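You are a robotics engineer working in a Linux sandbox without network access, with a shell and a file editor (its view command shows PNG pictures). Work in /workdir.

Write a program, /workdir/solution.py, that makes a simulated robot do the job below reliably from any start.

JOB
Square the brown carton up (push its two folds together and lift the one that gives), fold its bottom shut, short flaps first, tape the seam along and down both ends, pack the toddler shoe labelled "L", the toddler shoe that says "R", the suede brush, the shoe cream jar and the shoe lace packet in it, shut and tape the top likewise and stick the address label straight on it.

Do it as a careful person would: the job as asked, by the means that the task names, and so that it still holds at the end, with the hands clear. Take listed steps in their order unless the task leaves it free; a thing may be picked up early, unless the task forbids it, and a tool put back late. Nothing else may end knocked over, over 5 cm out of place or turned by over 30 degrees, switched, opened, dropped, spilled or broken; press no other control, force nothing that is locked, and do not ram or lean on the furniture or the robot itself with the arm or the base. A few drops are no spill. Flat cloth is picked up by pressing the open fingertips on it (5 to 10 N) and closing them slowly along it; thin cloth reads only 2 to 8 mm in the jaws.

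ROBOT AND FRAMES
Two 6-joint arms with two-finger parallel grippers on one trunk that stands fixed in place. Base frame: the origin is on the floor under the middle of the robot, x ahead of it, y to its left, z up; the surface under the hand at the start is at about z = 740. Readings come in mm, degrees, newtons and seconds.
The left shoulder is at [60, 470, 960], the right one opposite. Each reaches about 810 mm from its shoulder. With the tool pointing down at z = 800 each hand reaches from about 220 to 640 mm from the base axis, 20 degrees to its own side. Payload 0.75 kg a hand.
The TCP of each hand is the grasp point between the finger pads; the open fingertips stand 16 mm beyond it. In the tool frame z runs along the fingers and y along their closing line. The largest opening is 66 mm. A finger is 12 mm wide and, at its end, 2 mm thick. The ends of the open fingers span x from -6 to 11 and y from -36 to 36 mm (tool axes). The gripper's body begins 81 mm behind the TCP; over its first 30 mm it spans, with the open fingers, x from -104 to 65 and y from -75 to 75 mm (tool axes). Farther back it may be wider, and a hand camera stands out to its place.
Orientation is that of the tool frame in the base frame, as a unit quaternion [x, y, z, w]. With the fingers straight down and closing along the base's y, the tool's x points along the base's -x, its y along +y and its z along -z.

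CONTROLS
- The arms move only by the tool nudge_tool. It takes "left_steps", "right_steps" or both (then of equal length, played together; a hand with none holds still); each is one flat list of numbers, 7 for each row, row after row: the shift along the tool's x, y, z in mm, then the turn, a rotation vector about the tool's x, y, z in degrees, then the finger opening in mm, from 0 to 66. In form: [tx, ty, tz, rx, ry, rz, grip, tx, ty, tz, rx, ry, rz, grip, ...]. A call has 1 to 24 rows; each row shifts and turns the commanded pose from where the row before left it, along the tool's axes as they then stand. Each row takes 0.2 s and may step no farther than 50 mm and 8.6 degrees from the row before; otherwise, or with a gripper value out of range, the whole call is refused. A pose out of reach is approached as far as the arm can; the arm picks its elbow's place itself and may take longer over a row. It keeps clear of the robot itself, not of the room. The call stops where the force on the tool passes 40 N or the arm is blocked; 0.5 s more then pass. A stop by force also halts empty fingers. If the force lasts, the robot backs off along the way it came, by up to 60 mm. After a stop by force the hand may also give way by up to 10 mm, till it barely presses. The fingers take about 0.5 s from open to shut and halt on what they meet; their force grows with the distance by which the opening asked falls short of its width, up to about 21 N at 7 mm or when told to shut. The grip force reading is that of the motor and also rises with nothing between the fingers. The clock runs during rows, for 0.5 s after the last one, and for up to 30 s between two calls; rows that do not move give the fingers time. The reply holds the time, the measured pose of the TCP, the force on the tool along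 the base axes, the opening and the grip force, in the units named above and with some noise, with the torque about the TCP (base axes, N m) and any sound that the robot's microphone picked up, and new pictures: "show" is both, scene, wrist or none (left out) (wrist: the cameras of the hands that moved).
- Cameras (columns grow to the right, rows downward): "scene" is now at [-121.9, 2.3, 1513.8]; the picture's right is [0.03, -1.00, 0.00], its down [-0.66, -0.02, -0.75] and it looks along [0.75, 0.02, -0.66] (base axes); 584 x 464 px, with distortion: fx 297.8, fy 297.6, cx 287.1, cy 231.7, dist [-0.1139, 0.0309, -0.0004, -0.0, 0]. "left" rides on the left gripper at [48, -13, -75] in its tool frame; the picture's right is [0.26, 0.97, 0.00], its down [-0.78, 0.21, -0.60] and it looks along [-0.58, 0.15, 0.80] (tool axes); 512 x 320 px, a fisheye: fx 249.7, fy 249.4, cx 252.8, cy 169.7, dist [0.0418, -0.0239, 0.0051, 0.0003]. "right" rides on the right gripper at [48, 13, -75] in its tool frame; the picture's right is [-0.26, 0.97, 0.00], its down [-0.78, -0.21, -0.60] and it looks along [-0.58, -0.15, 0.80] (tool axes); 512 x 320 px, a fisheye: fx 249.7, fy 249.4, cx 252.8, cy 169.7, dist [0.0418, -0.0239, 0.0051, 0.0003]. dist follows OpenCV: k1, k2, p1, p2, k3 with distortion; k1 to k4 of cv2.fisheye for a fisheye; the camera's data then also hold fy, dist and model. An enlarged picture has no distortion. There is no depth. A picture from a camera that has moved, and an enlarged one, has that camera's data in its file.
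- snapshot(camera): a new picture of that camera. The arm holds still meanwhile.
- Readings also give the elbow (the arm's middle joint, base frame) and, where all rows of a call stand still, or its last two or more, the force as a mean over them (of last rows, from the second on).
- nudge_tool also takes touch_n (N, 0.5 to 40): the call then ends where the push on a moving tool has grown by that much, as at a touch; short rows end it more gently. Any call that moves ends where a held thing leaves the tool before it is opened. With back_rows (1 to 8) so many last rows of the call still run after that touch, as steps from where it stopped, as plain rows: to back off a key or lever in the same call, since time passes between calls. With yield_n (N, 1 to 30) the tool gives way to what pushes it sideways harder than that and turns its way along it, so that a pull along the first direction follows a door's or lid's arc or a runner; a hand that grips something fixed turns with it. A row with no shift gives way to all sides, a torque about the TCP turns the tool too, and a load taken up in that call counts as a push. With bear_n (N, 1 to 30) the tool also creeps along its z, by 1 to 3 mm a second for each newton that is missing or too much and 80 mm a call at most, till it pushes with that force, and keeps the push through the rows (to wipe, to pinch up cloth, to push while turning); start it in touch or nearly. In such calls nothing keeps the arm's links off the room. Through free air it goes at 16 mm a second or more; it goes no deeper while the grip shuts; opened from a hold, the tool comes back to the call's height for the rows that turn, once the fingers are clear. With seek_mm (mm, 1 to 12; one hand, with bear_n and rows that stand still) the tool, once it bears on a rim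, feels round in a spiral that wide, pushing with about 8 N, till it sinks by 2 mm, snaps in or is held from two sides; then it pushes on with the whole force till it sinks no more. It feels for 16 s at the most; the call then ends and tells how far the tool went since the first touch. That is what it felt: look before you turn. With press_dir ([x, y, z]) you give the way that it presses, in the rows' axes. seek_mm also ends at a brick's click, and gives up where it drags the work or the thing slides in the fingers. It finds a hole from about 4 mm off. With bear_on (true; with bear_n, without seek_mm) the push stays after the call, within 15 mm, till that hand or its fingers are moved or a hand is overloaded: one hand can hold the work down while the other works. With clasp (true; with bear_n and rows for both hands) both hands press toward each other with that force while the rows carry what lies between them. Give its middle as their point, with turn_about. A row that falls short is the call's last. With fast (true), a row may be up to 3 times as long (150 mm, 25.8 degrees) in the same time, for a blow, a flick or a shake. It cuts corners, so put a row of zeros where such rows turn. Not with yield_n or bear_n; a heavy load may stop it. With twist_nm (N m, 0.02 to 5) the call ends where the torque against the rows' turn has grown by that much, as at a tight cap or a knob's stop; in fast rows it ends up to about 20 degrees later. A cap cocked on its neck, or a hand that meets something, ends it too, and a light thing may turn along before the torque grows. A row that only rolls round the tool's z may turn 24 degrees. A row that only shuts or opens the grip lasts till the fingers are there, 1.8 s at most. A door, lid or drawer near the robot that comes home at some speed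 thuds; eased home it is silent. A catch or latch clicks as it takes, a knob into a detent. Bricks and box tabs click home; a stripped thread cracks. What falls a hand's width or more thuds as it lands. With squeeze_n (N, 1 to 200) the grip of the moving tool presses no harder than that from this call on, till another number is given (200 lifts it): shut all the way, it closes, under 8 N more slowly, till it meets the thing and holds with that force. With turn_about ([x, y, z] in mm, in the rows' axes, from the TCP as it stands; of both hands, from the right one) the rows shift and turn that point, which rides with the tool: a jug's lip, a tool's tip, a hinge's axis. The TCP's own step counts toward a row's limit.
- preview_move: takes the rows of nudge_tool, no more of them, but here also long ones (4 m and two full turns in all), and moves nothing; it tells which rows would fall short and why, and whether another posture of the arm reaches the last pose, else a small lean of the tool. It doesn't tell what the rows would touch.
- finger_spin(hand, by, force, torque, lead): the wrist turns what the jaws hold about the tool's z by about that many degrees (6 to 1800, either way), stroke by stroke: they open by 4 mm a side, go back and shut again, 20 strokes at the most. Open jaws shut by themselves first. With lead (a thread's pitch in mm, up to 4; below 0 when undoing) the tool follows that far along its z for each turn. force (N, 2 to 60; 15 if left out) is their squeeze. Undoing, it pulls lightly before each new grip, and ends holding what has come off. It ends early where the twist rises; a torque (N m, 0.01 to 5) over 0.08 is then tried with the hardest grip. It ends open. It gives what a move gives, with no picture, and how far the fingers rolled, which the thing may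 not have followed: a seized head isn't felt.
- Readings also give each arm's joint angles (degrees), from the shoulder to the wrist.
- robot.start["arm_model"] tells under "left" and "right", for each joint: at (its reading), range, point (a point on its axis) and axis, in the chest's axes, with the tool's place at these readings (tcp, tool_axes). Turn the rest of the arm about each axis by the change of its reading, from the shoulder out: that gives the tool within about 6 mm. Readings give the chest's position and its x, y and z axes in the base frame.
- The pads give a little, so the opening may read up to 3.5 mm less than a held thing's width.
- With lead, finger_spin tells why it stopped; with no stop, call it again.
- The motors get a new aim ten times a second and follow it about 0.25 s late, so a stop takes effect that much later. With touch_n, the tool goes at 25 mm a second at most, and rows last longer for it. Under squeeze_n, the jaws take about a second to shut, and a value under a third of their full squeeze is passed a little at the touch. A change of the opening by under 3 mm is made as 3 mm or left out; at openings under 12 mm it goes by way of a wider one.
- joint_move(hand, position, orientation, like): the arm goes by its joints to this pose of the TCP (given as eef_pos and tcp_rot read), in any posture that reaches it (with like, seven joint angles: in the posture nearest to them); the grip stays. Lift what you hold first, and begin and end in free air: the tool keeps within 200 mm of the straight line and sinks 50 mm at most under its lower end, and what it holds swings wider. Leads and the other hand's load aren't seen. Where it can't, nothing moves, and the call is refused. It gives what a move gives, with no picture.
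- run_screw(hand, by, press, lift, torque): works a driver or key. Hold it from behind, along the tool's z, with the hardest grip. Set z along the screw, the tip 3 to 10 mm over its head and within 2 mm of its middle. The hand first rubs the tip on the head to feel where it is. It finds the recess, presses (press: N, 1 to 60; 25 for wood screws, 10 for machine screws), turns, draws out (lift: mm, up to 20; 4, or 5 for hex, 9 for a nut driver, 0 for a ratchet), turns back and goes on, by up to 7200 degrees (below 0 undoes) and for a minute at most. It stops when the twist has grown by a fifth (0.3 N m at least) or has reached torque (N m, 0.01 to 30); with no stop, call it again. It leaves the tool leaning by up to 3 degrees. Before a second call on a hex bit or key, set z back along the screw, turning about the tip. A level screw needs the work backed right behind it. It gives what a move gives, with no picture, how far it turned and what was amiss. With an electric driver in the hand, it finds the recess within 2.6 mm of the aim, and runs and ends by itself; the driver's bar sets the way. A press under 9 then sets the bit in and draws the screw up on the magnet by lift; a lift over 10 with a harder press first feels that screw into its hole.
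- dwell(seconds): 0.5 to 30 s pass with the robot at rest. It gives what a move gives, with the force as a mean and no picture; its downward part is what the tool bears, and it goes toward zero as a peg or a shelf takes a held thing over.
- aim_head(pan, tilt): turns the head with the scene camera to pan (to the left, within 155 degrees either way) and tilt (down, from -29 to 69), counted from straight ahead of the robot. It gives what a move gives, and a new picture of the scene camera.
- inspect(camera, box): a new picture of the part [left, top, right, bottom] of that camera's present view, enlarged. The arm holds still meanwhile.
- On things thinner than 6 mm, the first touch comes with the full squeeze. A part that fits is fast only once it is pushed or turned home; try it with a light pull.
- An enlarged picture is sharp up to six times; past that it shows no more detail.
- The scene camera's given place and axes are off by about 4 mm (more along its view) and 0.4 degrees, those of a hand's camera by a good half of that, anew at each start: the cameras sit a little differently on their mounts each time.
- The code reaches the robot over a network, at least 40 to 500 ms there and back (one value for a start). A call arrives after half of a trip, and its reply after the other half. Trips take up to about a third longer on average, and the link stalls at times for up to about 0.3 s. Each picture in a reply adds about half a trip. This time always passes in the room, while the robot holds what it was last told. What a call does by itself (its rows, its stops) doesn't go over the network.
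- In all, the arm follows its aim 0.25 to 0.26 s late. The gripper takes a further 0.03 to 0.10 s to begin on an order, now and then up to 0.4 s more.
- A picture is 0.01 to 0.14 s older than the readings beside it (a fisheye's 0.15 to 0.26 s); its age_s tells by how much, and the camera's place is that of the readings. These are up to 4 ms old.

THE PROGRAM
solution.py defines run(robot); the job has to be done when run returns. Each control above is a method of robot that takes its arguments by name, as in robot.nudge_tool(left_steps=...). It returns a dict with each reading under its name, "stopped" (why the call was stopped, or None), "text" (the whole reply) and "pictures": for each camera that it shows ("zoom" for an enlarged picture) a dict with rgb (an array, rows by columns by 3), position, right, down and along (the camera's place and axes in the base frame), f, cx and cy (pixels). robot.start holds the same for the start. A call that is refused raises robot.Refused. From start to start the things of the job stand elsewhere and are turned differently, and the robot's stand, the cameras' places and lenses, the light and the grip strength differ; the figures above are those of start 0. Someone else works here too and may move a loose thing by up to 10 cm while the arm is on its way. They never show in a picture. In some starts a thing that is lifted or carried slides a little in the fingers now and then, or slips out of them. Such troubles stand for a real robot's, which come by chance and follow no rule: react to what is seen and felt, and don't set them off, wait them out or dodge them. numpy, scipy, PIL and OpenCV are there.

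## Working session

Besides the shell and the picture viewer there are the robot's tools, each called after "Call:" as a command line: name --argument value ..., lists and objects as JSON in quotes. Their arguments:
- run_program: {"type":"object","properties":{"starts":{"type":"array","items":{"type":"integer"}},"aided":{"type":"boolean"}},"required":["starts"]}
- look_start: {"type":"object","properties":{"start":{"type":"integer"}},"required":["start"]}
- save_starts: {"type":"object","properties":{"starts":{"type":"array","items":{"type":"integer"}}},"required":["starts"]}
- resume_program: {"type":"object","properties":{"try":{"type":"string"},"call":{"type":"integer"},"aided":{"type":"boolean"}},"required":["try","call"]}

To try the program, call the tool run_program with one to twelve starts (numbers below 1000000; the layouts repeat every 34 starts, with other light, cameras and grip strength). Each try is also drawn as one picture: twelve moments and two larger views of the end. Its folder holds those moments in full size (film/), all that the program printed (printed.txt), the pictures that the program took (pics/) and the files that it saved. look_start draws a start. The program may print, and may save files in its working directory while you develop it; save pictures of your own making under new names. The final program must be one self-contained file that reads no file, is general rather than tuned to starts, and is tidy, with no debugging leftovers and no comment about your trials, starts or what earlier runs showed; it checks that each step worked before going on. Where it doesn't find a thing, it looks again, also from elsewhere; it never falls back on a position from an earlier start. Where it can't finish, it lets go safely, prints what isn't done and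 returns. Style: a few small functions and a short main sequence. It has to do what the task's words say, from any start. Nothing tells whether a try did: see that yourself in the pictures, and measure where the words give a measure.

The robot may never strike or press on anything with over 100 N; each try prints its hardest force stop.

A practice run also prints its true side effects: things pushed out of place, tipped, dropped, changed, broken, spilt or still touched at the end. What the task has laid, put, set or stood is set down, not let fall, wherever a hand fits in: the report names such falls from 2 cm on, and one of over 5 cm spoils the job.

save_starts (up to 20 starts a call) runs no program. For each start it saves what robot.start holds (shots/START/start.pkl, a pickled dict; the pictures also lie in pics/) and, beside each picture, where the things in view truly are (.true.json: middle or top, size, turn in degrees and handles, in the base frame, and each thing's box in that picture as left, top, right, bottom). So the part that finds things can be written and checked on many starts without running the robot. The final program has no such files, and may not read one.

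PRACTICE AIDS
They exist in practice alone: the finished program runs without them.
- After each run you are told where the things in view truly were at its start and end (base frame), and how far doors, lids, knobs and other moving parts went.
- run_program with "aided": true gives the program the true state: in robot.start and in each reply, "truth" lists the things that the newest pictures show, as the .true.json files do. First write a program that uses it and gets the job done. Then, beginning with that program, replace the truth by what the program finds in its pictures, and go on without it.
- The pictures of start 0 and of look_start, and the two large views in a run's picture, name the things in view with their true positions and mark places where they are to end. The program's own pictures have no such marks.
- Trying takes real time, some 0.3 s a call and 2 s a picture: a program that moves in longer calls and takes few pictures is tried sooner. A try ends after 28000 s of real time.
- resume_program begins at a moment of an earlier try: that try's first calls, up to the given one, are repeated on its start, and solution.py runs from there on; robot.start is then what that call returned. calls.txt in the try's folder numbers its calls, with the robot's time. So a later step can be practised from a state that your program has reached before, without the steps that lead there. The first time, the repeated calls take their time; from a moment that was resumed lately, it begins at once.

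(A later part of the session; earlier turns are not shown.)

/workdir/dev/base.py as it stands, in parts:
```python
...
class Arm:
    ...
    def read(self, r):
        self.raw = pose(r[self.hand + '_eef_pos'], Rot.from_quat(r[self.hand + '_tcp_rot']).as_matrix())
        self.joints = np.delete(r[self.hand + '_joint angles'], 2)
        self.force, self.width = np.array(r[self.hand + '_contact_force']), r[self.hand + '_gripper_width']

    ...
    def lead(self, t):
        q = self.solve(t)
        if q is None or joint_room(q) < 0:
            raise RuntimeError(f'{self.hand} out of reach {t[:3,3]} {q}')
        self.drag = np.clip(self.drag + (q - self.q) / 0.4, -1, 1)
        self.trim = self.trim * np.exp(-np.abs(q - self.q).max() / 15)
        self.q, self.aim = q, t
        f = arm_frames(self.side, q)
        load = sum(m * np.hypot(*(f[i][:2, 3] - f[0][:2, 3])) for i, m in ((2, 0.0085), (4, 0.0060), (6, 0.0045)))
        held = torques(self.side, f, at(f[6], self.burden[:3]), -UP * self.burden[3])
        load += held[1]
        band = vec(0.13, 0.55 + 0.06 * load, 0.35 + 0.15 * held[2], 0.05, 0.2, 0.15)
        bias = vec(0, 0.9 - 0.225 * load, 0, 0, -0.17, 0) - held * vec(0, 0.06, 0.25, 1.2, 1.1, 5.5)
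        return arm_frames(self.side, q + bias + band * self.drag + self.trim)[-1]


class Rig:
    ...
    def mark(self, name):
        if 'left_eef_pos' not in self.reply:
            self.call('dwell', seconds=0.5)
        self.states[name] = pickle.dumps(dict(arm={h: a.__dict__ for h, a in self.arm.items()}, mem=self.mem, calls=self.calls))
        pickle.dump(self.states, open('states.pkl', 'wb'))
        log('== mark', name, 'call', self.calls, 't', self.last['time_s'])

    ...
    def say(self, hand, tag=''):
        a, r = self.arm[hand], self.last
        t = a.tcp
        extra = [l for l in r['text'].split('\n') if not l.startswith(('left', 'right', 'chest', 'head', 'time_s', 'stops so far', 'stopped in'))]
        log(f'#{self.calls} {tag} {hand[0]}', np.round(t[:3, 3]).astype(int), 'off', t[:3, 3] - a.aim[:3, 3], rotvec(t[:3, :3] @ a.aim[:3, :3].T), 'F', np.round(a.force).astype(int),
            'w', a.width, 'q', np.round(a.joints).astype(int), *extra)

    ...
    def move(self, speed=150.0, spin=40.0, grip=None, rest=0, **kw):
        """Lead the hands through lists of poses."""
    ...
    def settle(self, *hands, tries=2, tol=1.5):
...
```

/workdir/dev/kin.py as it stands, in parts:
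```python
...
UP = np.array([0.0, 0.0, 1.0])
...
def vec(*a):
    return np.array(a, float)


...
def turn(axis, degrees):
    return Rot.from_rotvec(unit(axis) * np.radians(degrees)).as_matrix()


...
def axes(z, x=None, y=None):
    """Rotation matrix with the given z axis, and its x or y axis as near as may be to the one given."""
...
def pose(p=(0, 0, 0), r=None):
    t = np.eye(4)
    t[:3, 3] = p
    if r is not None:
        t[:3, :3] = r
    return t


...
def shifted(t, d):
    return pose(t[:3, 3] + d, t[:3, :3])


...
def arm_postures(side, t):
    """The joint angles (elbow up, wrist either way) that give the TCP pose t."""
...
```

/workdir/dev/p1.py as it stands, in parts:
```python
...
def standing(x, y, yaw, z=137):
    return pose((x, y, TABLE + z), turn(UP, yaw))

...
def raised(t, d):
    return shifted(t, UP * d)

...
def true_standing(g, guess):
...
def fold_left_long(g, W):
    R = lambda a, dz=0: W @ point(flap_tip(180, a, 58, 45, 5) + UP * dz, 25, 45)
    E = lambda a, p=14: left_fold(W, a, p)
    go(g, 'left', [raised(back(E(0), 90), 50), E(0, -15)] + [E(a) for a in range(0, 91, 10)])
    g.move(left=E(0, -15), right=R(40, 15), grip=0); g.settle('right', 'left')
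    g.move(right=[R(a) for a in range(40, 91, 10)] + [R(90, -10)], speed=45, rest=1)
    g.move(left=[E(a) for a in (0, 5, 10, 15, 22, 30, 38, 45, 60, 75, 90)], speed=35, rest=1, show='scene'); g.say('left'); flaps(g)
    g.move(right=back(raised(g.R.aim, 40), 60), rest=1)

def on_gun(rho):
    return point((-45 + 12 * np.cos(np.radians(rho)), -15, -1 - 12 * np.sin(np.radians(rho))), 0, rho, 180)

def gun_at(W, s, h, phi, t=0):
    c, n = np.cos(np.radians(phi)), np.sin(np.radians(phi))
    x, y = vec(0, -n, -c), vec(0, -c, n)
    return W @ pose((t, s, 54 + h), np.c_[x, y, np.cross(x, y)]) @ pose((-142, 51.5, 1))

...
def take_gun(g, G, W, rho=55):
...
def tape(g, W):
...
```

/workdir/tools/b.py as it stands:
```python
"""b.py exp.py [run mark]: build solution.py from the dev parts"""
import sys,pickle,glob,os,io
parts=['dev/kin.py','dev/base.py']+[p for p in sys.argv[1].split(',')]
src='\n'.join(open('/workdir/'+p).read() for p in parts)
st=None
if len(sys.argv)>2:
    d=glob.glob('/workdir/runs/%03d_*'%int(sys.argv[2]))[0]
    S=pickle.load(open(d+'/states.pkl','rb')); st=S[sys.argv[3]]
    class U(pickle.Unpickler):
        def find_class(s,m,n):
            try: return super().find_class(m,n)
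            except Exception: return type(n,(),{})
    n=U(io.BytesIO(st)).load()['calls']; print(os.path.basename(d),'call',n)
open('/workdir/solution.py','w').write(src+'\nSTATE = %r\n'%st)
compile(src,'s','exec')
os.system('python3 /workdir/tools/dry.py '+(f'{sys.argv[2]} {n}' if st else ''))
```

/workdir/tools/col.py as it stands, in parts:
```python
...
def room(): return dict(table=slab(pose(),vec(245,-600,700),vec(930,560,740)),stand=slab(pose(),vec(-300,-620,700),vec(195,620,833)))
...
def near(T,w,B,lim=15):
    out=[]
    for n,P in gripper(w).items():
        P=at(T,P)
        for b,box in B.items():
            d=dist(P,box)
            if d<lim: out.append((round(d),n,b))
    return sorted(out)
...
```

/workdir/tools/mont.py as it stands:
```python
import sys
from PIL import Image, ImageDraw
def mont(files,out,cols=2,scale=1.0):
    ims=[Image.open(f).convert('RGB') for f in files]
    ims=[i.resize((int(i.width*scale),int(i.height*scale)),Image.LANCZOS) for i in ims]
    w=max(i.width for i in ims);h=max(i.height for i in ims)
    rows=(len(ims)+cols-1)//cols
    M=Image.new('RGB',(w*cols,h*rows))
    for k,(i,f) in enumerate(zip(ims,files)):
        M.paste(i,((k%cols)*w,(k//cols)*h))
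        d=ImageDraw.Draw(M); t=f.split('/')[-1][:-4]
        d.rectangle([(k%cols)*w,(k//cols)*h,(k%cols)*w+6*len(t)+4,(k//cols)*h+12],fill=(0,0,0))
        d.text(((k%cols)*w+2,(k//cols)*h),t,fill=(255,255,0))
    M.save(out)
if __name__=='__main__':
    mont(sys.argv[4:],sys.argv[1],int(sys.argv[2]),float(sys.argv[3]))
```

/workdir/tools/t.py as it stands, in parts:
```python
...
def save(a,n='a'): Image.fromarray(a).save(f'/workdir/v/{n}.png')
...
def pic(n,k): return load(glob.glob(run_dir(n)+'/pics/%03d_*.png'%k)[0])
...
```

```bash
cd /workdir && cat tools/dry.py tools/l.sh tools/t.py tools/lay.py tools/col.py; cat dev/j1.py dev/j3.py; tail -30 runs/033_start12/solution.py | cut -c1-250; ls runs
```

```text
"""dry.py [run call]: run solution.py on a purely kinematic robot (reach check)"""
import sys,os,runpy,tempfile,pickle,copy
sys.path.insert(0,'/workdir/tools')
from t import *
import col
class Fake:
    class Refused(Exception): pass
    def __init__(s,start):
        s.start=start; s.r=copy.deepcopy({k:v for k,v in start.items() if k!='pictures'}); s.pics=pickle.load(open('/workdir/shots/12/start.pkl','rb'))['pictures']
        s.T={h:pose(start[h+'_eef_pos'],Rot.from_quat(start[h+'_tcp_rot']).as_matrix()) for h in ('left','right')}
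    def set(s,h,T,near=None):
        side=1 if h=='left' else -1
        near=np.delete(s.r[h+'_joint angles'] if near is None else near,2)
        qs=[near+(q-near+180)%360-180 for q in arm_postures(side,T)]
        s.T[h]=T
        if not qs: print('UNREACHABLE',h,T[:3,3]); return
        q=min(qs,key=lambda q:abs(q-near).sum())
        if np.abs(q-near).max()>20: print('JUMP',h,near,q)
        s.r[h+'_joint angles']=list(np.insert(q,2,0)); s.r[h+'_eef_pos']=list(T[:3,3]); s.r[h+'_tcp_rot']=list(Rot.from_matrix(T[:3,:3]).as_quat())
    def out(s,**k):
        s.r['stopped']=None; s.r['text']=''
        return dict(copy.deepcopy(s.r),pictures=dict(s.pics,zoom=s.pics['scene']))
    def nudge_tool(s,**k):
        for h in ('left','right'):
            rows=np.reshape(k.get(h+'_steps',[]),(-1,7))
            for r in rows:
                assert np.linalg.norm(r[:3])<=50 and np.linalg.norm(r[3:6])<=8.6,('ROW',h,r)
                s.set(h,s.T[h]@pose(r[:3],from_rotvec(r[3:6]))); s.r[h+'_gripper_width']=r[6]
        s.pair()
        s.r['time_s']+=0.5+0.2*max(len(k.get(h+'_steps',[])) for h in ('left','right'))/7
        return s.out()
    world={}
    def pair(s):
        T=s.T['left']
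        if np.linalg.norm(T[:3,3]-s.T['right'][:3,3])>420: return
        B={n:col.slab(T,P.min(0),P.max(0)) for n,P in col.gripper(s.r['left_gripper_width']).items()}
        n=col.near(s.T['right'],s.r['right_gripper_width'],B,20)
        if n: print('HANDS',T[:3,3].round(),s.T['right'][:3,3].round(),n[:3])
    def joint_move(s,hand,position,orientation,like):
        side=1 if hand=='left' else -1
        a,b=np.delete(s.r[hand+'_joint angles'],2),np.delete(like,2); worst={}
        B=dict(col.room(),**(col.carton(*s.world['carton']) if 'carton' in s.world else {}))
        o='left' if side<0 else 'right'
        B['other']=col.slab(s.T[o],vec(-105,-75,-225),vec(65,75,-60))
        for u in np.linspace(0,1,15):
            T=arm_frames(side,a+u*(b-a))[-1]
            for d,n,k in col.near(T,s.r[hand+'_gripper_width'],B,30):
                if d<worst.get(k[:4],(99,))[0]: worst[k[:4]]=(d,n,round(u,1))
        if worst: print('SWEEP',hand,np.round(position),worst)
        s.set(hand,pose(position,Rot.from_quat(orientation).as_matrix()),like); s.r['time_s']+=3; return s.out()
    def __getattr__(s,n): return lambda **k: s.out()
ns=runpy.run_path('/workdir/solution.py')
if len(sys.argv)>2:
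    start=[t for t in trace(int(sys.argv[1])) if t['n']==int(sys.argv[2])][0]['r']
else:
    start=pickle.load(open('/workdir/shots/%s/start.pkl'%(sys.argv[1] if len(sys.argv)>1 else 12),'rb'))
os.chdir(tempfile.mkdtemp())
try: ns['run'](Fake(start)); print('dry ok')
except Exception as e:
    import traceback; tb=traceback.extract_tb(e.__traceback__); print('DRY FAIL',repr(e),[ (f.lineno,f.line[:100]) for f in tb if 'solution' in f.filename][1:3])
L=open('log.txt').read()
print(L if os.environ.get('V') else ' '.join(l.strip() for l in L.split('\n') if 'room' in l))
#!/bin/bash
# l.sh [cols scale pattern]: log and montage of the last run
cd /workdir; d=$(ls -d runs/* | sort -t/ -k2 -n | tail -1); echo $d; date +%T; cut -c1-260 $d/log.txt 2>/dev/null
rm -f v/a.png
if [ -n "$1" ]; then python3 tools/mont.py v/a.png $1 $2 $(ls $d/pics/*${3}.png | grep -v /000_) 2>/dev/null; fi
import sys,json,pickle,glob,os
sys.path.insert(0,'/workdir/dev')
from kin import *
from PIL import Image
np.set_printoptions(precision=1,suppress=True,linewidth=160)
def load(path):
    path=path.replace('.png','').replace('.json','')
    d=json.load(open(path+'.json')); d['rgb']=np.array(Image.open(path+'.png').convert('RGB'))
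    return View(d)
def last(k=-1): return sorted(glob.glob('/workdir/runs/*'),key=lambda s:int(os.path.basename(s).split('_')[0]))[k]
def save(a,n='a'): Image.fromarray(a).save(f'/workdir/v/{n}.png')
class _U(pickle.Unpickler):
    def find_class(s,m,n):
        try: return super().find_class(m,n)
        except Exception: return type(n,(),{})
def run_dir(n): return glob.glob('/workdir/runs/%03d_*'%n)[0]
def trace(n): return _U(open(run_dir(n)+'/trace.pkl','rb')).load()
def pic(n,k): return load(glob.glob(run_dir(n)+'/pics/%03d_*.png'%k)[0])
def grid(im,xs,ys,step=20,col=(0,255,255)):
    im=im.copy(); ov=im.copy()
    for i,x in enumerate(xs):
        if abs(x/step-round(x/step))<1e-6: cv2.line(ov,(0,i),(im.shape[1],i),col,1); cv2.putText(im,str(int(round(x))),(0,i-2),0,0.35,(255,255,0))
    for j,y in enumerate(ys):
        if abs(y/step-round(y/step))<1e-6: cv2.line(ov,(j,0),(j,im.shape[0]),col,1); cv2.putText(im,str(int(round(y))),(j+2,10),0,0.35,(255,255,0))
    return cv2.addWeighted(im,0.75,ov,0.25,0)
import sys; sys.path.insert(0,'/workdir/tools')
from t import *
def things(s):
    out={}
    for c in ('scene','left','right'):
        for t in json.load(open(f'/workdir/shots/{s}/pics/000_{c}.true.json'))['things']:
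            n=t['name']
            if n=='toddler shoe' and n in out and out[n]['centre']!=t['centre']: n='toddler shoe2'
            out.setdefault(n,t)
    return out
if __name__=='__main__':
  for s in range(34):
    T=things(s); f=lambda n:'(%3d,%4d,%4d)'%(*T[n]['centre'][:2],T[n]['yaw']) if n in T else '      --       '
    print('%2d'%s,*[f(n) for n in ('brown carton','red tape gun','address label','toddler shoe','toddler shoe2','suede brush','shoe cream jar','shoe lace packet')], T.get('brown carton',{}).get('size'))
"""gripper point cloud against boxes"""
import sys; sys.path.insert(0,'/workdir/tools')
from t import *
def _box(x,y,z,step=6):
    g=[np.linspace(a,b,max(2,int((b-a)/step)+1)) for a,b in (x,y,z)]
    P=np.stack(np.meshgrid(*g,indexing='ij'),-1).reshape(-1,3)
    m=np.zeros(len(P),bool)
    for i,(a,b) in enumerate((x,y,z)): m|=(P[:,i]==a)|(P[:,i]==b)
    return P[m]
_C={}
def gripper(w):
    w=round(w)
    if w in _C: return _C[w]
    f=[]
    for z in np.arange(4,-82,-4.):
        s=min((16-z)/81,1)
        for sy in (1,-1):
            for x in np.linspace(-1,1,5)*(6+16*s):
                for y in (w/2+7*s*0,w/2+2+26*s): f.append((x,sy*y,z))
    _C[w]=dict(finger=np.array(f),rail=_box((-22,22),(-75,75),(-108,-81)),cam=_box((20,65),(-26,26),(-100,-70)),d405=_box((-105,-20),(-23,23),(-150,-98)),motor=_box((-28,28),(-32,32),(-225,-108),10))
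    return _C[w]
def slab(T,lo,hi): 
    lo,hi=np.minimum(lo,hi),np.maximum(lo,hi); return (T@pose((lo+hi)/2),(hi-lo)/2)
def carton(C,up=None,down=None):
    """boxes of a square carton; up/down: dict of flap angles by '+x','-x','+y','-y'"""
    B={}
    for n,az,d,half,ln,hz in (('+x',0,85,117.5,86.4,50.5),('+y',90,120,82,82.5,47),('-x',180,85,117.5,86.4,50.5),('-y',270,120,82,82.5,47)):
        W=C@pose(r=turn(UP,az))@pose((d,0,0))
        B['wall'+n]=slab(W,vec(0,-half-2.5,-50.5),vec(3.5,half+2.5,50.5))
        for s,A,tag in ((1,up,'up'),(-1,down,'dn')):
            a=(A or {}).get(n,0)
            if a is None: continue
            B[tag+n]=slab(W@pose((0,0,s*hz),turn((0,1,0),-s*a)),vec(0,-half,0),vec(3.5,half,s*ln))
    return B
def room(): return dict(table=slab(pose(),vec(245,-600,700),vec(930,560,740)),stand=slab(pose(),vec(-300,-620,700),vec(195,620,833)))
def dist(P,box):
    q=np.abs(at(inv(box[0]),P))-box[1]
    return float((np.linalg.norm(np.maximum(q,0),axis=1)+np.minimum(q.max(1),0)).min())
def near(T,w,B,lim=15):
    out=[]
    for n,P in gripper(w).items():
        P=at(T,P)
        for b,box in B.items():
            d=dist(P,box)
            if d<lim: out.append((round(d),n,b))
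    return sorted(out)
def point(tip, az, el, roll=0):
    r = turn(UP, az) @ turn((0, 1, 0), el - 90) @ axes(-UP, x=(-1, 0, 0)) @ turn(UP, roll)
    return pose(np.asarray(tip, float) - 16 * r[:, 2], r)
def point(tip, az, el, roll=0):
    r = turn(UP, az) @ turn((0, 1, 0), el - 90) @ DOWN @ turn(UP, roll)
    return pose(np.asarray(tip, float) - 16 * r[:, 2], r)

def flat_frame(x, y, yaw):
    return pose((x, y, TABLE), turn(UP, yaw))

def back(t, d):
    return t @ pose((0, 0, -d))

def square(g, F):
    stop = F @ point((-15, 122, -2), -90, 62, -90)
    def fold(a, gap=0):
        c, s = np.cos(np.radians(a)), np.sin(np.radians(a))
        return F @ point((-15, -116 - 170 * c - gap, max(172 * s - 4, 7)), 90 - 40 * s, 68 - 20 * s, 90 - 40 * s)
    arc = [fold(a) for a in range(4, 81, 4)]
    go(g, 'left', [shifted(stop, UP * 200), stop])
    go(g, 'right', [shifted(fold(0, 14), UP * 200), fold(0, 14)] + arc)
    out = at(F, (0, 8, 0)) - F[:3, 3]
    g.move(left=shifted(stop, out + UP * 25), right=shifted(fold(0, 16), UP * 20), grip=0); g.settle('left', 'right')
    g.move(left=shifted(stop, out), right=fold(0, 16), speed=30, rest=1); g.settle('right'); g.say('left')
    g.move(left=stop, right=fold(0, -2), speed=20, rest=1); g.say('left'); g.say('right'); g.tell('wall')
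    for k in range(4):
        g.move(right=arc[k+1], speed=40, rest=1); g.say('left'); g.say('right'); walls(g)
    g.move(right=arc[5:], speed=70, rest=1); g.say('left'); g.say('right'); g.tell('carton')
    top = lambda y, z: F @ point((0, y, z), -60, 62)
    g.move(left=[shifted(stop, 4 * out + UP * 40), shifted(stop, 9 * out + UP * 150), F @ point((0, 150, 240), -75, 62, -45), top(-20, 220)], grip=0); g.settle('left'); g.tell('carton')
    g.move(left=top(-20, 163), speed=30, rest=1); g.say('left'); g.tell('carton')
    g.move(left=top(22, 165), right=[fold(85), fold(88)], speed=40, rest=1); g.say('left'); g.tell('carton')
    return F @ pose((0, 0, 88.5), axes((-1, 0, 0), x=UP))

def flaps(g,tag=''):
    def one(t):
        n=t['name'][13:].replace(' flap','').replace('back','K').replace('front','F').replace('left','L').replace('right','R').replace(' bottom','b').replace(' top','t').replace(' wall','w')
        return f"{n}={t['now']:.0f}" if 'now' in t else f"{n}{[int(x) for x in t.get('centre',t.get('top'))]} y{t['yaw']:.0f} t{t.get('tilt')}"
    log('    ',tag,g.last['time_s'],' '.join(sorted(one(t) for t in g.truth('carton') if not (abs(t.get('now',9))<1 and 'top' in t['name']))))

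def true_lying(g, guess):
    t = [t for t in g.truth('carton') if t['name'] == 'brown carton']
    return flat_frame(*t[0]['centre'][:2], t[0]['yaw'] + 90) if t else guess

def true_standing(g, guess):
    g.call('aim_head', pan=0, tilt=52); flaps(g)
    t = g.truth('carton inside')
    if not t: return guess
    yaw = np.degrees(np.arctan2(guess[1, 0], guess[0, 0]))
    return pose((*t[0]['top'][:2], guess[2, 3]), turn(UP, yaw + (t[0]['yaw'] + 90 - yaw + 90) % 180 - 90))

def lying(F):
    return F @ pose((0, 0, 88.5), axes((-1, 0, 0), x=UP))

def fold_lying(g, F, hand):
    s, C = SIDE[hand], lying(F)
    def P(a):
        return pose(flap_tip(C, 90 * s, a, np.interp(a, [30, 105], [66, 56]), 0)[:3, 3], F[:3, :3]) @ point((0, 0, 0), -s * np.interp(a, [0, 105], [70, 42]), 24)
    arc = [P(a) for a in range(-15, 106, 10)]
    away = C[:3, 1] * 50 * s
    go(g, hand, [shifted(arc[0], away + UP * 30)] + arc)
    g.move(**{hand: arc[0]}, grip=0); g.settle(hand)
    g.move(**{hand: arc}, speed=40, rest=1, show='scene'); g.say(hand); flaps(g)
    g.settle(hand, tries=1); g.snap('scene'); g.say(hand); flaps(g)
    g.move(**{hand: [P(60), P(10), shifted(P(0), away * 2 + UP * 140)]}, rest=1, show='scene'); flaps(g)

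def press_top(F, hand, y, z):
    return F @ point((0, y, z), -60 * SIDE[hand], 62, -90)

    s, C = SIDE[hand], lying(F)
    def P(a):
        return pose(flap_tip(C, 90 * s, a, np.interp(a, [30, 105], [66, 56]), 0)[:3, 3], F[:3, :3]) @ point((0, 0, 0), -s * np.interp(a, [0, 105], [70, 42]), 24)
    arc = [P(a) for a in range(-15, 106, 10)]
    away = C[:3, 1] * 50 * s
    go(g, hand, [shifted(arc[0], away + UP * 30)] + arc)
    g.move(**{hand: arc[0]}, grip=0); g.settle(hand)
    g.move(**{hand: arc}, speed=40, rest=1, show='scene'); g.say(hand); flaps(g)
    g.settle(hand, tries=1); g.snap('scene'); g.say(hand); flaps(g)
    g.move(**{hand: [P(60), P(10), shifted(P(0), away * 2 + UP * 140)]}, rest=1, show='scene'); flaps(g)

def press_top(F, hand, y, z):
    return F @ point((0, y, z), -60 * SIDE[hand], 62, -90)

def main(g):
    F = true_lying(g, flat_frame(447, 102, -1)); C = lying(F); note(g, C)
    g.move(right=shifted(g.R.aim, C[:3, 1] * -50), left=shifted(g.L.aim, -UP * 7 - C[:3, 1] * 4), rest=1); g.say('left')
    fold_lying(g, F, 'right')
    g.mark('right')
    F = true_lying(g, F); C = lying(F); note(g, C)
    go(g, 'right', [press_top(F, 'right', -150, 260), press_top(F, 'right', -70, 220)])
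    g.move(right=press_top(F, 'right', -70, 200)); g.settle('right')
    g.move(right=press_top(F, 'right', -66, 156), speed=40, rest=1); g.say('right')
    g.move(left=[shifted(g.L.aim, UP * 60), shifted(g.L.aim, UP * 80 + C[:3, 1] * 160 + C[:3, 2] * 80)], show='scene'); flaps(g)
    fold_lying(g, F, 'left')
    g.move(right=[shifted(g.R.aim, UP * 60), shifted(g.R.aim, UP * 100 - C[:3, 1] * 160)], show='scene', rest=1); flaps(g)
    g.zoom(F[:3, 3] + UP * 80, 180)
    g.mark('left')

STATE = b'\x80\x04\x95\x92\n\x00\x00\x00\x00\x00\x00}\x94(\x8c\x03arm\x94}\x94(\x8c\x04left\x94}\x94(\x8c\x04hand\x94h\x03\x8c\x04side\x94K\x01\x8c\x04zero\x94\x8c\x16numpy._core.multiarray\x94\x8c\x0c_reconstruct\x94\x93\x94\x8c\x05numpy\x94\x8c\x07
002_start1
004_start7
005_start7
006_start7
007_start10
007_start12
007_start13
008_start12
009_start12
010_start12
011_start12
012_start12
013_start12
014_start12
015_start12
016_start12
017_start12
018_start12
019_start12
020_start12
021_start12
022_start12
023_start12
024_start12
025_start12
026_start12
027_start12
028_start12
029_start12
030_start12
031_start12
032_start12
033_start12
034_start12
035_start12
036_start12
037_start12
038_start12
039_start12
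040_start12
041_start12
042_start12
043_start12
044_start12
045_start12
046_start12
```

View /workdir/start0/pics/000_scene.png

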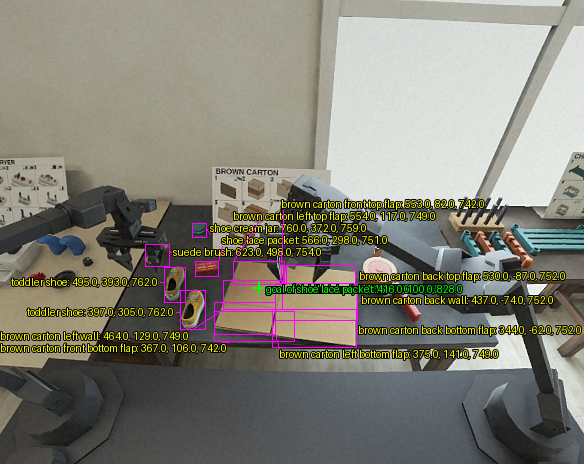

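```bash
cd /workdir && python3 - <<'E'
s=open('dev/base.py').read()
s=s.replace("band = vec(0.13, 0.55 + 0.06 * load, 0.35 + 0.15 * held[2], 0.05, 0.2, 0.15)","band = vec(0.13, 0.58 + 0.09 * load, 0.42 + 0.15 * held[2], 0.05, 0.3, 0.15)")
s=s.replace("bias = vec(0, 0.9 - 0.225 * load, 0, 0, -0.17, 0)","bias = vec(0, -0.28 - 0.18 * load, -0.25, 0, -0.05, 0)")
open('dev/base.py','w').write(s)
s=open('dev/p1.py').read()
s=s.replace("""    g.move(left=E(0, -15), right=R(40, 15), grip=0); g.settle('right', 'left')
""","""    g.move(right=[raised(g.R.aim, 25), R(40, 45)]); g.settle('right')
    g.move(left=E(0, -15), right=R(40, 15), grip=0); g.settle('right', 'left'); g.say('right'); g.say('left')
""")
open('dev/p1.py','w').write(s)
E
cat /tmp/f1.py | head -60; cat > dev/m.py <<'E'
def main(g):
    W = true_standing(g, standing(378, -26, 63))
    fold_left_long(g, W)
    g.move(right=shifted(g.R.aim, vec(-20, -120, 20)))
    W = true_standing(g, W)
    g.mark('shut')
    take_gun(g, pose((455, -298, 769), turn(UP, 5)), W)
    g.mark('gun')
    tape(g, W)
E
python3 tools/b.py $(cat P),dev/m.py 46 one
```

```text
import sys; sys.path.insert(0,'/workdir/tools')
from stiff import *
D=[]
for n in range(12,47):
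    try: T=trace(n)
    except Exception as e: continue
    prev={}
    for t in T:
      for h,side in (('left',1),('right',-1)):
        a=t['arm'][h]; q=np.array(a['joints']); p=prev.get(h); prev[h]=q
        if t['name'] not in('nudge_tool','joint_move') or t['r']['stopped'] or p is None: continue
        qs=arm_postures(side,a['sent'])
        if not qs or abs(q[4])<15: continue
        qc=min([q+(c-q+180)%360-180 for c in qs],key=lambda c:abs(c-q).sum())
        if np.abs(qc-q).max()>8 or t['r'][h+'_gripper_width']>15 and t['r'][h+'_gripper_width']<28: continue
        f=arm_frames(side,q); r=[np.hypot(*(f[i][:2,3]-f[0][:2,3])) for i in (2,4,6)]
        r[0]*=np.sign(q[1]+BEND)
        D.append((q-qc,q-p,a['drag'],q,r,t['name']=='joint_move',n,t['n'],side))
pickle.dump(D,open('/tmp/D.pkl','wb'))
dq,mv,dr,Q,r,jm=[np.array([d[i] for d in D]) for i in range(6)]
load=r@[.0085,.006,.0045]
im=np.full((600,1500,3),255,np.uint8)
for k,j in enumerate((1,2,4)):
    x=load if j==1 else ((r[:,1]-r[:,0])*.006+(r[:,2]-r[:,0])*.0045 if j==2 else (r[:,2]-r[:,1])*.02+4)
    for v in range(-3,6): cv2.line(im,(k*500,400-v*70),(k*500+490,400-v*70),(220,220,220) if v else (0,0,0)); cv2.putText(im,str(v),(k*500,400-v*70),0,.4,(0,0,0))
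    for v in range(0,12,2): cv2.putText(im,str(v),(k*500+v*42,595),0,.4,(0,0,0))
    for i in range(len(D)):
        if abs(mv[i,j])>1.5 and abs(dr[i,j])>.99 and mv[i,j]*dr[i,j]>0:
            cv2.circle(im,(int(k*500+x[i]*42),int(400-dq[i,j]*70)),3 if jm[i] else 2,(255,0,0) if dr[i,j]>0 else (0,0,255),1 if jm[i] else -1)
save(im)
JUMP right [ 32.1  -1.  139.6 -61.8  18.7 -94.5] [ 32.1   5.6 140.7 -81.   16.4 -74.3]
JUMP right [ 32.1   5.6 140.7 -81.   16.4 -74.3] [  32.1   10.8  141.3 -101.5   17.   -53. ]
JUMP right [  30.    22.1  136.6 -124.7   19.2  -30.9] [  31.7   18.9  133.4 -103.6   16.9  -48.9]
JUMP right [  31.7   18.9  133.4 -103.6   16.9  -48.9] [ 33.   18.2 130.3 -81.3  17.6 -68.1]
DRY FAIL TypeError("'NoneType' object is not subscriptable") [(602, 'take_gun(g, pose((455, -298, 769), turn(UP, 5)), W)'), (570, 'nose = gunrel(g)[1] if abs(gunrel(g)[1][2]) < 60 else vec(0, 0, 0)')]
room left [19, 37] from [ 39. -12. 104.   8.  53. -84.] to [  18.   17.   97.  -99.  -85. -113.] end [  43.   32.   95.  -93.  -57. -122.] room right [6, -44] from [ 14.  -3. 109.  50.  68. -92.] to [ 34.   1. 140. -64.  18. -93.] end [ 30.  17.  70.  30.  44. -51.]
046_start12 call 94
```

Call:
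resume_program --try "046_start12" --call 94 --aided true

```text
start 12: the program ran to its end; ended at 299 s after 46 calls; force stops 0; side effects: pc carton back bottom is still touched; pc gun is still touched; picture: runs/047_start12/film.png
truly, at the start (base frame, mm): brown carton middle [441.0, 100.0, 742.0], turned -90.0 degrees; toddler shoe middle [371.0, 385.0, 762.0], turned 0.0 degrees; brown carton inside top [396.0, 100.0, 828.0], turned -90.0 degrees; toddler shoe middle [669.0, 396.0, 762.0], turned -71.0 degrees; suede brush middle [504.0, 267.0, 754.0], turned -34.0 degrees; shoe cream jar middle [558.0, 453.0, 759.0], turned -73.0 degrees; shoe lace packet middle [606.0, 263.0, 751.0], turned -88.0 degrees; address label middle [511.0, -450.0, 815.0], turned -90.0 degrees; brown carton back bottom flap middle [347.0, -70.0, 752.0], turned to 0.0 degrees (shut 90.0, open 0.0); brown carton back wall middle [441.0, -70.0, 752.0], turned to 178.0 degrees (shut 90.0, open 0.0); brown carton front bottom flap middle [347.0, 100.0, 742.0], turned to 0.0 degrees (shut 90.0, open 0.0); brown carton back top flap middle [535.0, -70.0, 752.0], turned to 0.0 degrees (shut 90.0, open 0.0); brown carton left bottom flap middle [351.0, 135.0, 749.0], turned to 0.0 degrees (shut 90.0, open 0.0); brown carton left wall middle [441.0, 135.0, 749.0], turned to 2.0 degrees (shut 90.0, open 0.0); red tape gun middle [455.0, -298.0, 769.0], turned 5.0 degrees; brown carton front top flap middle [535.0, 100.0, 742.0], turned to 0.0 degrees (shut 90.0, open 0.0)
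truly, at the end (base frame, mm): brown carton middle [350.0, -109.0, 876.0], turned -27.0 degrees; toddler shoe middle [371.0, 385.0, 762.0], turned 0.0 degrees; brown carton inside top [389.0, -31.0, 921.0], turned -27.0 degrees; toddler shoe middle [669.0, 396.0, 762.0], turned -71.0 degrees; suede brush middle [504.0, 268.0, 754.0], turned -34.0 degrees; shoe cream jar middle [558.0, 453.0, 759.0], turned -73.0 degrees; shoe lace packet middle [610.0, 263.0, 751.0], turned -82.0 degrees; address label middle [511.0, -450.0, 815.0], turned -90.0 degrees; brown carton back bottom flap middle [415.0, 5.0, 927.0], turned to 89.6 degrees (shut 90.0, open 0.0); brown carton back wall middle [434.0, 43.0, 876.0], turned to 92.3 degrees (shut 90.0, open 0.0); red tape gun middle [345.0, -10.0, 1135.0], turned -25.0 degrees; brown carton left bottom flap middle [321.0, 1.0, 923.0], turned to 89.7 degrees (shut 90.0, open 0.0); brown carton right bottom flap middle [463.0, -67.0, 923.0], turned to 89.7 degrees (shut 90.0, open 0.0); brown carton front bottom flap middle [370.0, -70.0, 928.0], turned to 89.2 degrees (shut 90.0, open 0.0); brown carton left wall middle [283.0, 22.0, 876.0], turned to 87.7 degrees (shut 90.0, open 0.0); brown carton right wall middle [501.0, -88.0, 876.0], turned to 87.7 degrees (shut 90.0, open 0.0)
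truly, parts that move: brown carton back bottom flap turns from 90 (shut) to 0 (open) degrees: 0 at the start, -2.7 to 90.1 on the way, 89.6 at the end; brown carton back wall turns from 90 (shut) to 0 (open) degrees: 178 at the start, 92.3 to 178 on the way, 92.3 at the end; brown carton front bottom flap turns from 90 (shut) to 0 (open) degrees: 0 at the start, -2.4 to 90.3 on the way, 89.2 at the end; brown carton back top flap turns from 90 (shut) to 0 (open) degrees: 0 at the start, 0 to 4.3 on the way, 2.2 at the end; brown carton left bottom flap turns from 90 (shut) to 0 (open) degrees: 0 at the start, 0 to 120 on the way, 89.7 at the end; brown carton left wall turns from 90 (shut) to 0 (open) degrees: 2 at the start, 2 to 87.7 on the way, 87.7 at the end; brown carton front top flap turns from 90 (shut) to 0 (open) degrees: 0 at the start, -1.9 to 5.8 on the way, 0.3 at the end; brown carton right wall turns from 90 (shut) to 0 (open) degrees: 85.9 at the start, 85 to 87.7 on the way, 87.7 at the end
```

```bash
cd /workdir && tools/l.sh 2 0.8 zoom; ls runs/047_start12/pics | tr '\n' ' '
```

```text
runs/047_start12
23:54:35
     95  192.0 Fb=48 Kb=-1 Kw=92 Lb=89 Lw=88 Rb=85 Rw=88 [333, -106, 876] y-28 t90 inside[374, -29, 921] y-28 tNone
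   room left [19, 37] from [ 39. -12. 104.   8.  53. -84.] to [  18.   18.   96.  -99.  -86. -113.] end [  43.   33.   95.  -94.  -57. -122.]
#102  r [ 388 -107  998] off [-1.3  0.  -3.4] [-0.1  0.5  0.4] F [-2  1  0] w 0.0 q [ 33  10 100  50  51 -79]
#102  l [ 375   64 1036] off [ 1.2 -1.3  0. ] [-0.2 -0.2  0.2] F [-3  2  1] w 0.0 q [  32   22   98  -94  -77 -116]
#105  l [332 -16 935] off [-0.7 -3.  13.1] [-1.4 -0.1 -0. ] F [-5  7 11] w 0.0 q [  45   31   96  -95  -60 -120]
     105  215.9 Fb=90 Kb=90 Kw=92 Lb=90 Lw=88 Rb=90 Rw=88 [335, -102, 876] y-28 t90 inside[376, -25, 921] y-28 tNone
     108  220.8 Fb=90 Kb=90 Kw=92 Lb=90 Lw=88 Rb=90 [335, -102, 876] y-28 t90 inside[376, -25, 921] y-28 tNone
== mark shut call 108 t 220.8
   yaw 0 7.658362238910428 [[31, 22, 137, -127, 18, -30], [28, 15, 129, -30, 18, -130], [25, 13, 117, -6, 39, -156], [23, 15, 105, 0, 60, -162], [21, 20, 93, 4, 79, -165], [20, 23, 83, 5, 94, -165], [17, 23, 69, 31, 94, -127], [21, 17, 73, 42, 66, -88]]
   yaw -10 9.790268260283938 [[31, 22, 137, -127, 18, -30], [33, 17, 124, -34, 24, -115], [30, 17, 112, -9, 43, -139], [27, 19, 100, 1, 62, -149], [24, 23, 89, 6, 80, -153], [22, 25, 79, 10, 94, -154], [19, 23, 68, 32, 91, -119], [23, 17, 72, 41, 64, -84]]
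   yaw -20 11.908310605746124 [[31, 22, 137, -127, 18, -30], [37, 21, 118, -35, 30, -105], [34, 21, 104, -11, 48, -124], [29, 23, 94, 1, 64, -136], [26, 26, 83, 9, 80, -141], [24, 29, 74, 13, 94, -142], [21, 24, 67, 32, 88, -112], [24, 17, 71, 39, 62, -80]]
   room right [6, -44] from [ 14.  -5. 111.  50.  67. -91.] to [ 34.   1. 140. -64.  18. -93.] end [ 31.  16.  72.  29.  43. -50.]
   gun 21.8 (array([-2.8,  2.1, -1.4]), array([-3.7,  1.4, -3.1]))
   gun 21.8 (array([-3.3,  1.8, -1.3]), array([-4.7,  3.1, -2.9]))
== mark gun call 118 t 243.8
  # 119 (-165, -50, 8) roller t,s,h [  -2.3 -164.9  -52.9] F [-1.3 -0.8 -0.2] w 21.8 q3 81.4 (array([ 1.3,  2.2, -0.7]), array([ 0.5,  3.5, -0.6]))
  # 123 (-15, 4, 16) roller t,s,h [  3.1 -18.7  12.4] F [10.5 -2.5  0.7] w 21.8 q3 89.6 (array([ 3.8,  1.7, -0.1]), array([2.4, 3. , 2.1]))
     125  262.5 Fb=90 Kb=89 Kt=2 Kw=92 Lb=90 Rb=90 Rw=88 [335, -102, 876] y-28 t90 inside[376, -26, 921] y-28 tNone
== mark half call 125 t 262.5
  # 127 (156, 10, 38) roller t,s,h [  0.3 157.    9.3] F [-8.9 -6.7 -7.7] w 21.8 q3 76.1 (array([5. , 1.5, 0.1]), array([3.3, 1.4, 3.1]))
  # 128 (156, -18, 58) roller t,s,h [  0.2 155.4 -18.9] F [-8.5 -8.8 -4.9] w 21.8 q3 73.5 (array([ 5. ,  1.4, -1.1]), array([3.9, 2.2, 0.6]))
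  # 130 (102, -20, 60) roller t,s,h [ -2.  113.1 -23.9] F [ 8.6 11.8 -5.3] w 25.0 q3 84.9 (array([ 9.3, -8.6,  4.3]), array([ 11.4, -36. ,  16.2]))
  # 132 (102, -60, 60) roller t,s,h [ -0.4 112.7 -64.2] F [0.5 5.9 0. ] w 25.0 q3 87.7 (array([ 9.4, -7.5,  4.2]), array([ 10.6, -34.7,  16.6]))
== mark down call 134 t 283.2
  # 135 (144, -78, 50) roller t,s,h [  0.8 141.6 -75.9] F [ 9.7  8.1 -6.7] w 25.2 q3 85.0 (array([ 9.7, -8.8,  5. ]), array([ 10.9, -38. ,  19.4]))
  # 137 (136, -80, 20) roller t,s,h [  2.  153.8 -69.1] F [ 7.7 10.3  1.1] w 25.0 q3 97.8 (array([ 9.6, -8. ,  5.7]), array([ 11.7, -35.4,  21.1]))
  # 138 (60, 60, 10) roller t,s,h [ 2.5 58.  63.5] F [-0.1  1.3 -8.9] w 22.9 q3 78.3 (array([ 9. , -3.2,  0.6]), array([ 10.7, -15.2,   2.7]))
     139  296.5 Fb=89 Kb=90 Kw=92 Lb=90 Lw=88 Rb=90 Rw=88 [350, -109, 876] y-27 t90 inside[389, -31, 921] y-27 tNone
== mark end call 140 t 298.4
122_scene.json 122_scene.png 123_scene.json 123_scene.png 133_scene.json 133_scene.png 134_scene.json 134_scene.png 137_scene.json 137_scene.png 147_scene.json 147_scene.png 148_scene.json 148_scene.png 149_scene.json 149_scene.png 152_scene.json 152_scene.png 153_scene.json 153_scene.png 156_scene.json 156_scene.png 157_scene.json 157_scene.png 158_scene.json 158_scene.png 159_zoom.json 159_zoom.png 160_scene.json 160_scene.png 161_zoom.json 161_zoom.png 162_scene.json 162_scene.png 163_zoom.json 163_zoom.png 165_scene.json 165_scene.png 166_zoom.json 166_zoom.png 167_scene.json 167_scene.png 168_scene.json 168_scene.png 169_zoom.json 169_zoom.png 
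```

View /workdir/v/a.png

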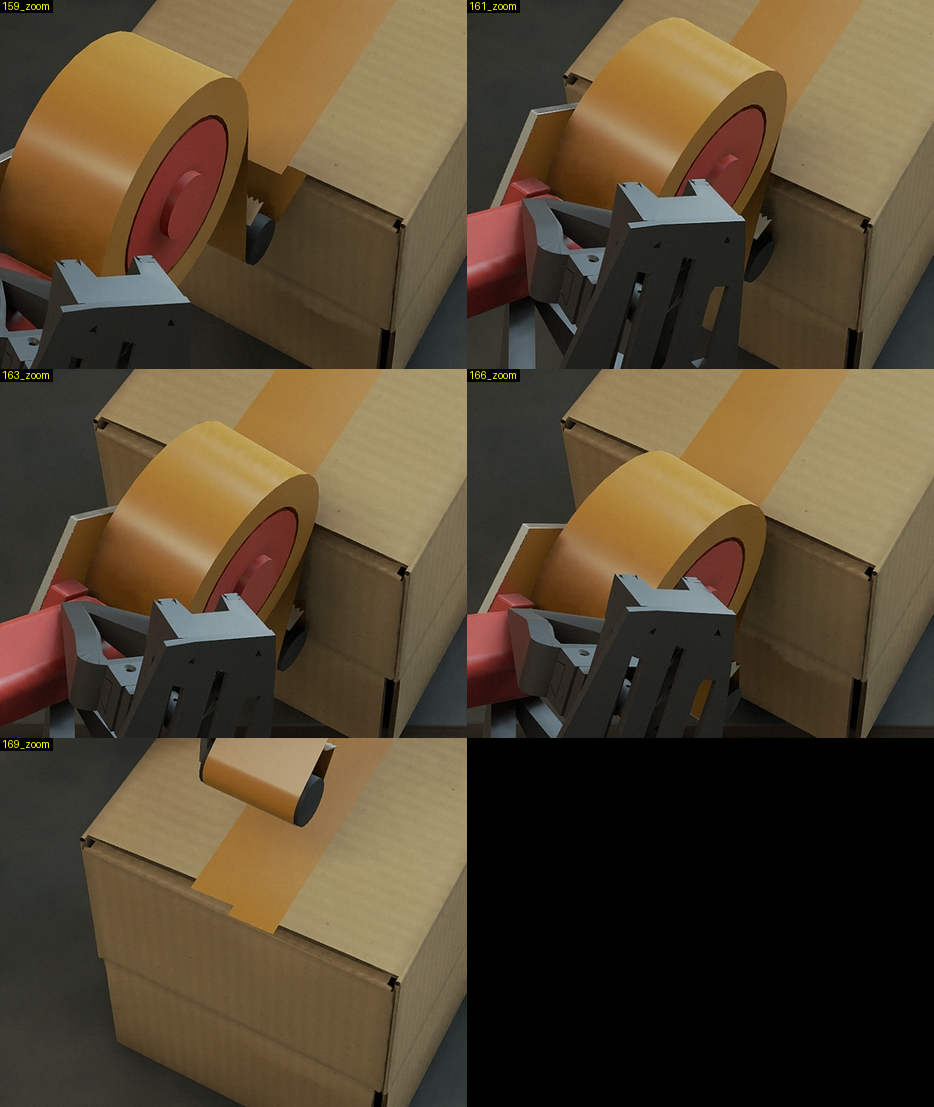

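```bash
cd /workdir && cat > /tmp/r7.py <<'E'
import sys; sys.path.insert(0,'/workdir/tools')
from t import *
DOWN = axes(-UP, x=(-1, 0, 0))
exec(open('/workdir/dev/p1.py').read())
import col
for (x,y,yaw) in ((376,-25,63),(400,0,63),(400,-25,75),(420,0,85),(380,-40,50)):
  for rho in (55,):
    W=standing(x,y,yaw); H=on_gun(rho)
    print(x,y,yaw,rho)
    for k in ((-134,-50,8),(0,8,12),(120,8,25),(135,0,60),(135,-20,75),(135,-20,90),(135,-60,90),(135,-60,105),(135,-60,45)):
        T=gun_at(W,*k)@H
        q=arm_postures(-1,T)
        print('  ',k,T[:3,3].round(),q[0].round() if q else None, col.near(T,22,col.room(),40)[:2])
E
python3 /tmp/r7.py; python3 - <<'E'
import sys; sys.path.insert(0,'/workdir/tools')
from t import *
a=pic(47,161).rgb; b=pic(47,169).rgb; c=pic(47,159).rgb
print(a.shape)
save(np.hstack([cv2.resize(x,None,fx=2.2,fy=2.2,interpolation=cv2.INTER_CUBIC) for x in (c[180:380,250:420],a[190:390,300:470],b[110:310,220:390])]))
E
```

```text
376 -25 63 55
   (-134, -50, 8) [ 503.  -93. 1074.] [ 34.  14.  85.  37.  33. -56.] []
   (0, 8, 12) [ 371.  -26. 1132.] [ 55.   3.  89.  -1.  32. -14.] []
   (120, 8, 25) [ 226.   48. 1126.] [ 83.   7.  87. -47.  44.  29.] []
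   (135, 0, 60) [ 124.  100. 1057.] [102.  27.  79. -78.  67.  36.] []
   (135, -20, 75) [100. 112. 995.] [105.  39.  77. -88.  74.  37.] []
   (135, -20, 90) [ 86. 119. 948.] [107.  49.  74. -96.  81.  33.] [(40, 'rail', 'stand')]
   (135, -60, 90) [ 86. 119. 908.] [107.  54.  73. -97.  81.  37.] [(0, 'rail', 'stand'), (36, 'finger', 'stand')]
   (135, -60, 105) [ 83. 121. 857.] [ 107.   65.   68. -104.   87.   32.] [(-66, 'rail', 'stand'), (-46, 'motor', 'stand')]
   (135, -60, 45) [ 158.   82. 1031.] [ 96.  21.  89. -75.  55.  48.] []
400 0 63 55
   (-134, -50, 8) [ 527.  -68. 1074.] [ 35.  21.  75.  33.  35. -51.] []
   (0, 8, 12) [ 395.   -1. 1132.] [ 54.  10.  80.   1.  34. -15.] []
   (120, 8, 25) [ 250.   73. 1126.] [ 80.  13.  79. -44.  43.  24.] []
   (135, 0, 60) [ 148.  125. 1057.] [ 99.  31.  72. -78.  64.  33.] []
   (135, -20, 75) [124. 137. 995.] [102.  42.  70. -88.  71.  34.] []
   (135, -20, 90) [110. 144. 948.] [104.  52.  67. -97.  78.  30.] [(40, 'rail', 'stand')]
   (135, -60, 90) [110. 144. 908.] [104.  57.  66. -98.  78.  34.] [(0, 'rail', 'stand'), (36, 'finger', 'stand')]
   (135, -60, 105) [107. 146. 857.] [ 104.   68.   60. -106.   84.   28.] [(-66, 'rail', 'stand'), (-46, 'motor', 'stand')]
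   (135, -60, 45) [ 182.  107. 1031.] [ 93.  26.  82. -73.  53.  44.] []
400 -25 75 55
   (-134, -50, 8) [ 538.  -65. 1074.] [ 31.  27.  66.  44.  48. -67.] []
   (0, 8, 12) [ 396.  -27. 1132.] [ 47.   7.  84.  27.  38. -48.] []
   (120, 8, 25) [ 238.   15. 1126.] [ 75.  -1.  97. -30.  30.   6.] []
   (135, 0, 60) [ 128.   44. 1057.] [100.  11. 104. -88.  53.  45.] []
   (135, -20, 75) [101.  52. 995.] [ 105.   23.  106. -100.   65.   51.] []
   (135, -20, 90) [ 86.  56. 948.] [ 108.   35.  104. -107.   76.   51.] [(40, 'rail', 'stand')]
   (135, -60, 90) [ 86.  56. 908.] [ 108.   40.  103. -108.   77.   56.] [(0, 'rail', 'stand'), (36, 'finger', 'stand')]
   (135, -60, 105) [ 83.  57. 857.] [ 108.   53.   99. -115.   87.   52.] [(-66, 'rail', 'stand'), (-46, 'motor', 'stand')]
   (135, -60, 45) [ 164.   35. 1031.] [ 93.   8. 109. -85.  40.  54.] []
420 0 85 55
   (-134, -50, 8) [ 563.  -16. 1074.] [ 32.  49.  27.  41.  67. -61.] []
   (0, 8, 12) [ 416.   -3. 1132.] [ 44.  16.  71.  37.  48. -61.] []
   (120, 8, 25) [ 253.   11. 1126.] [ 68.  -2.  98.   1.  25. -31.] []
   (135, 0, 60) [ 140.   21. 1057.] [ 96.   3. 116. -98.  40.  50.] []
   (135, -20, 75) [112.  24. 995.] [ 102.   15.  120. -113.   57.   61.] []
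   (135, -20, 90) [ 97.  25. 948.] [ 105.   27.  120. -120.   72.   62.] [(40, 'rail', 'stand')]
   (135, -60, 90) [ 97.  25. 908.] [ 105.   34.  119. -122.   75.   67.] [(0, 'rail', 'stand'), (36, 'finger', 'stand')]
   (135, -60, 105) [ 94.  25. 857.] [ 105.   48.  114. -127.   88.   64.] [(-66, 'rail', 'stand'), (-46, 'motor', 'stand')]
   (135, -60, 45) [ 178.   18. 1031.] [ 86.   2. 117. -95.  25.  57.] []
380 -40 50 55
   (-134, -50, 8) [ 488. -135. 1074.] [ 35.   5.  97.  19.  23. -33.] []
   (0, 8, 12) [ 375.  -40. 1132.] [ 59.   2.  90. -25.  36.  16.] []
   (120, 8, 25) [ 250.   65. 1126.] [ 84.  17.  74. -52.  57.  37.] []
   (135, 0, 60) [ 163.  138. 1057.] [ 98.  44.  49. -74.  79.  26.] []
   (135, -20, 75) [142. 156. 995.] [101.  57.  41. -82.  84.  20.] []
   (135, -20, 90) [129. 166. 948.] [102.  70.  31. -91.  87.  11.] [(40, 'rail', 'stand')]
   (135, -60, 90) [129. 166. 908.] [102.  75.  28. -91.  87.  14.] [(0, 'rail', 'stand'), (36, 'finger', 'stand')]
   (135, -60, 105) [127. 168. 857.] None [(-66, 'rail', 'stand'), (-46, 'motor', 'stand')]
   (135, -60, 45) [ 192.  114. 1031.] [ 94.  34.  68. -69.  67.  43.] []
(462, 584, 3)
```

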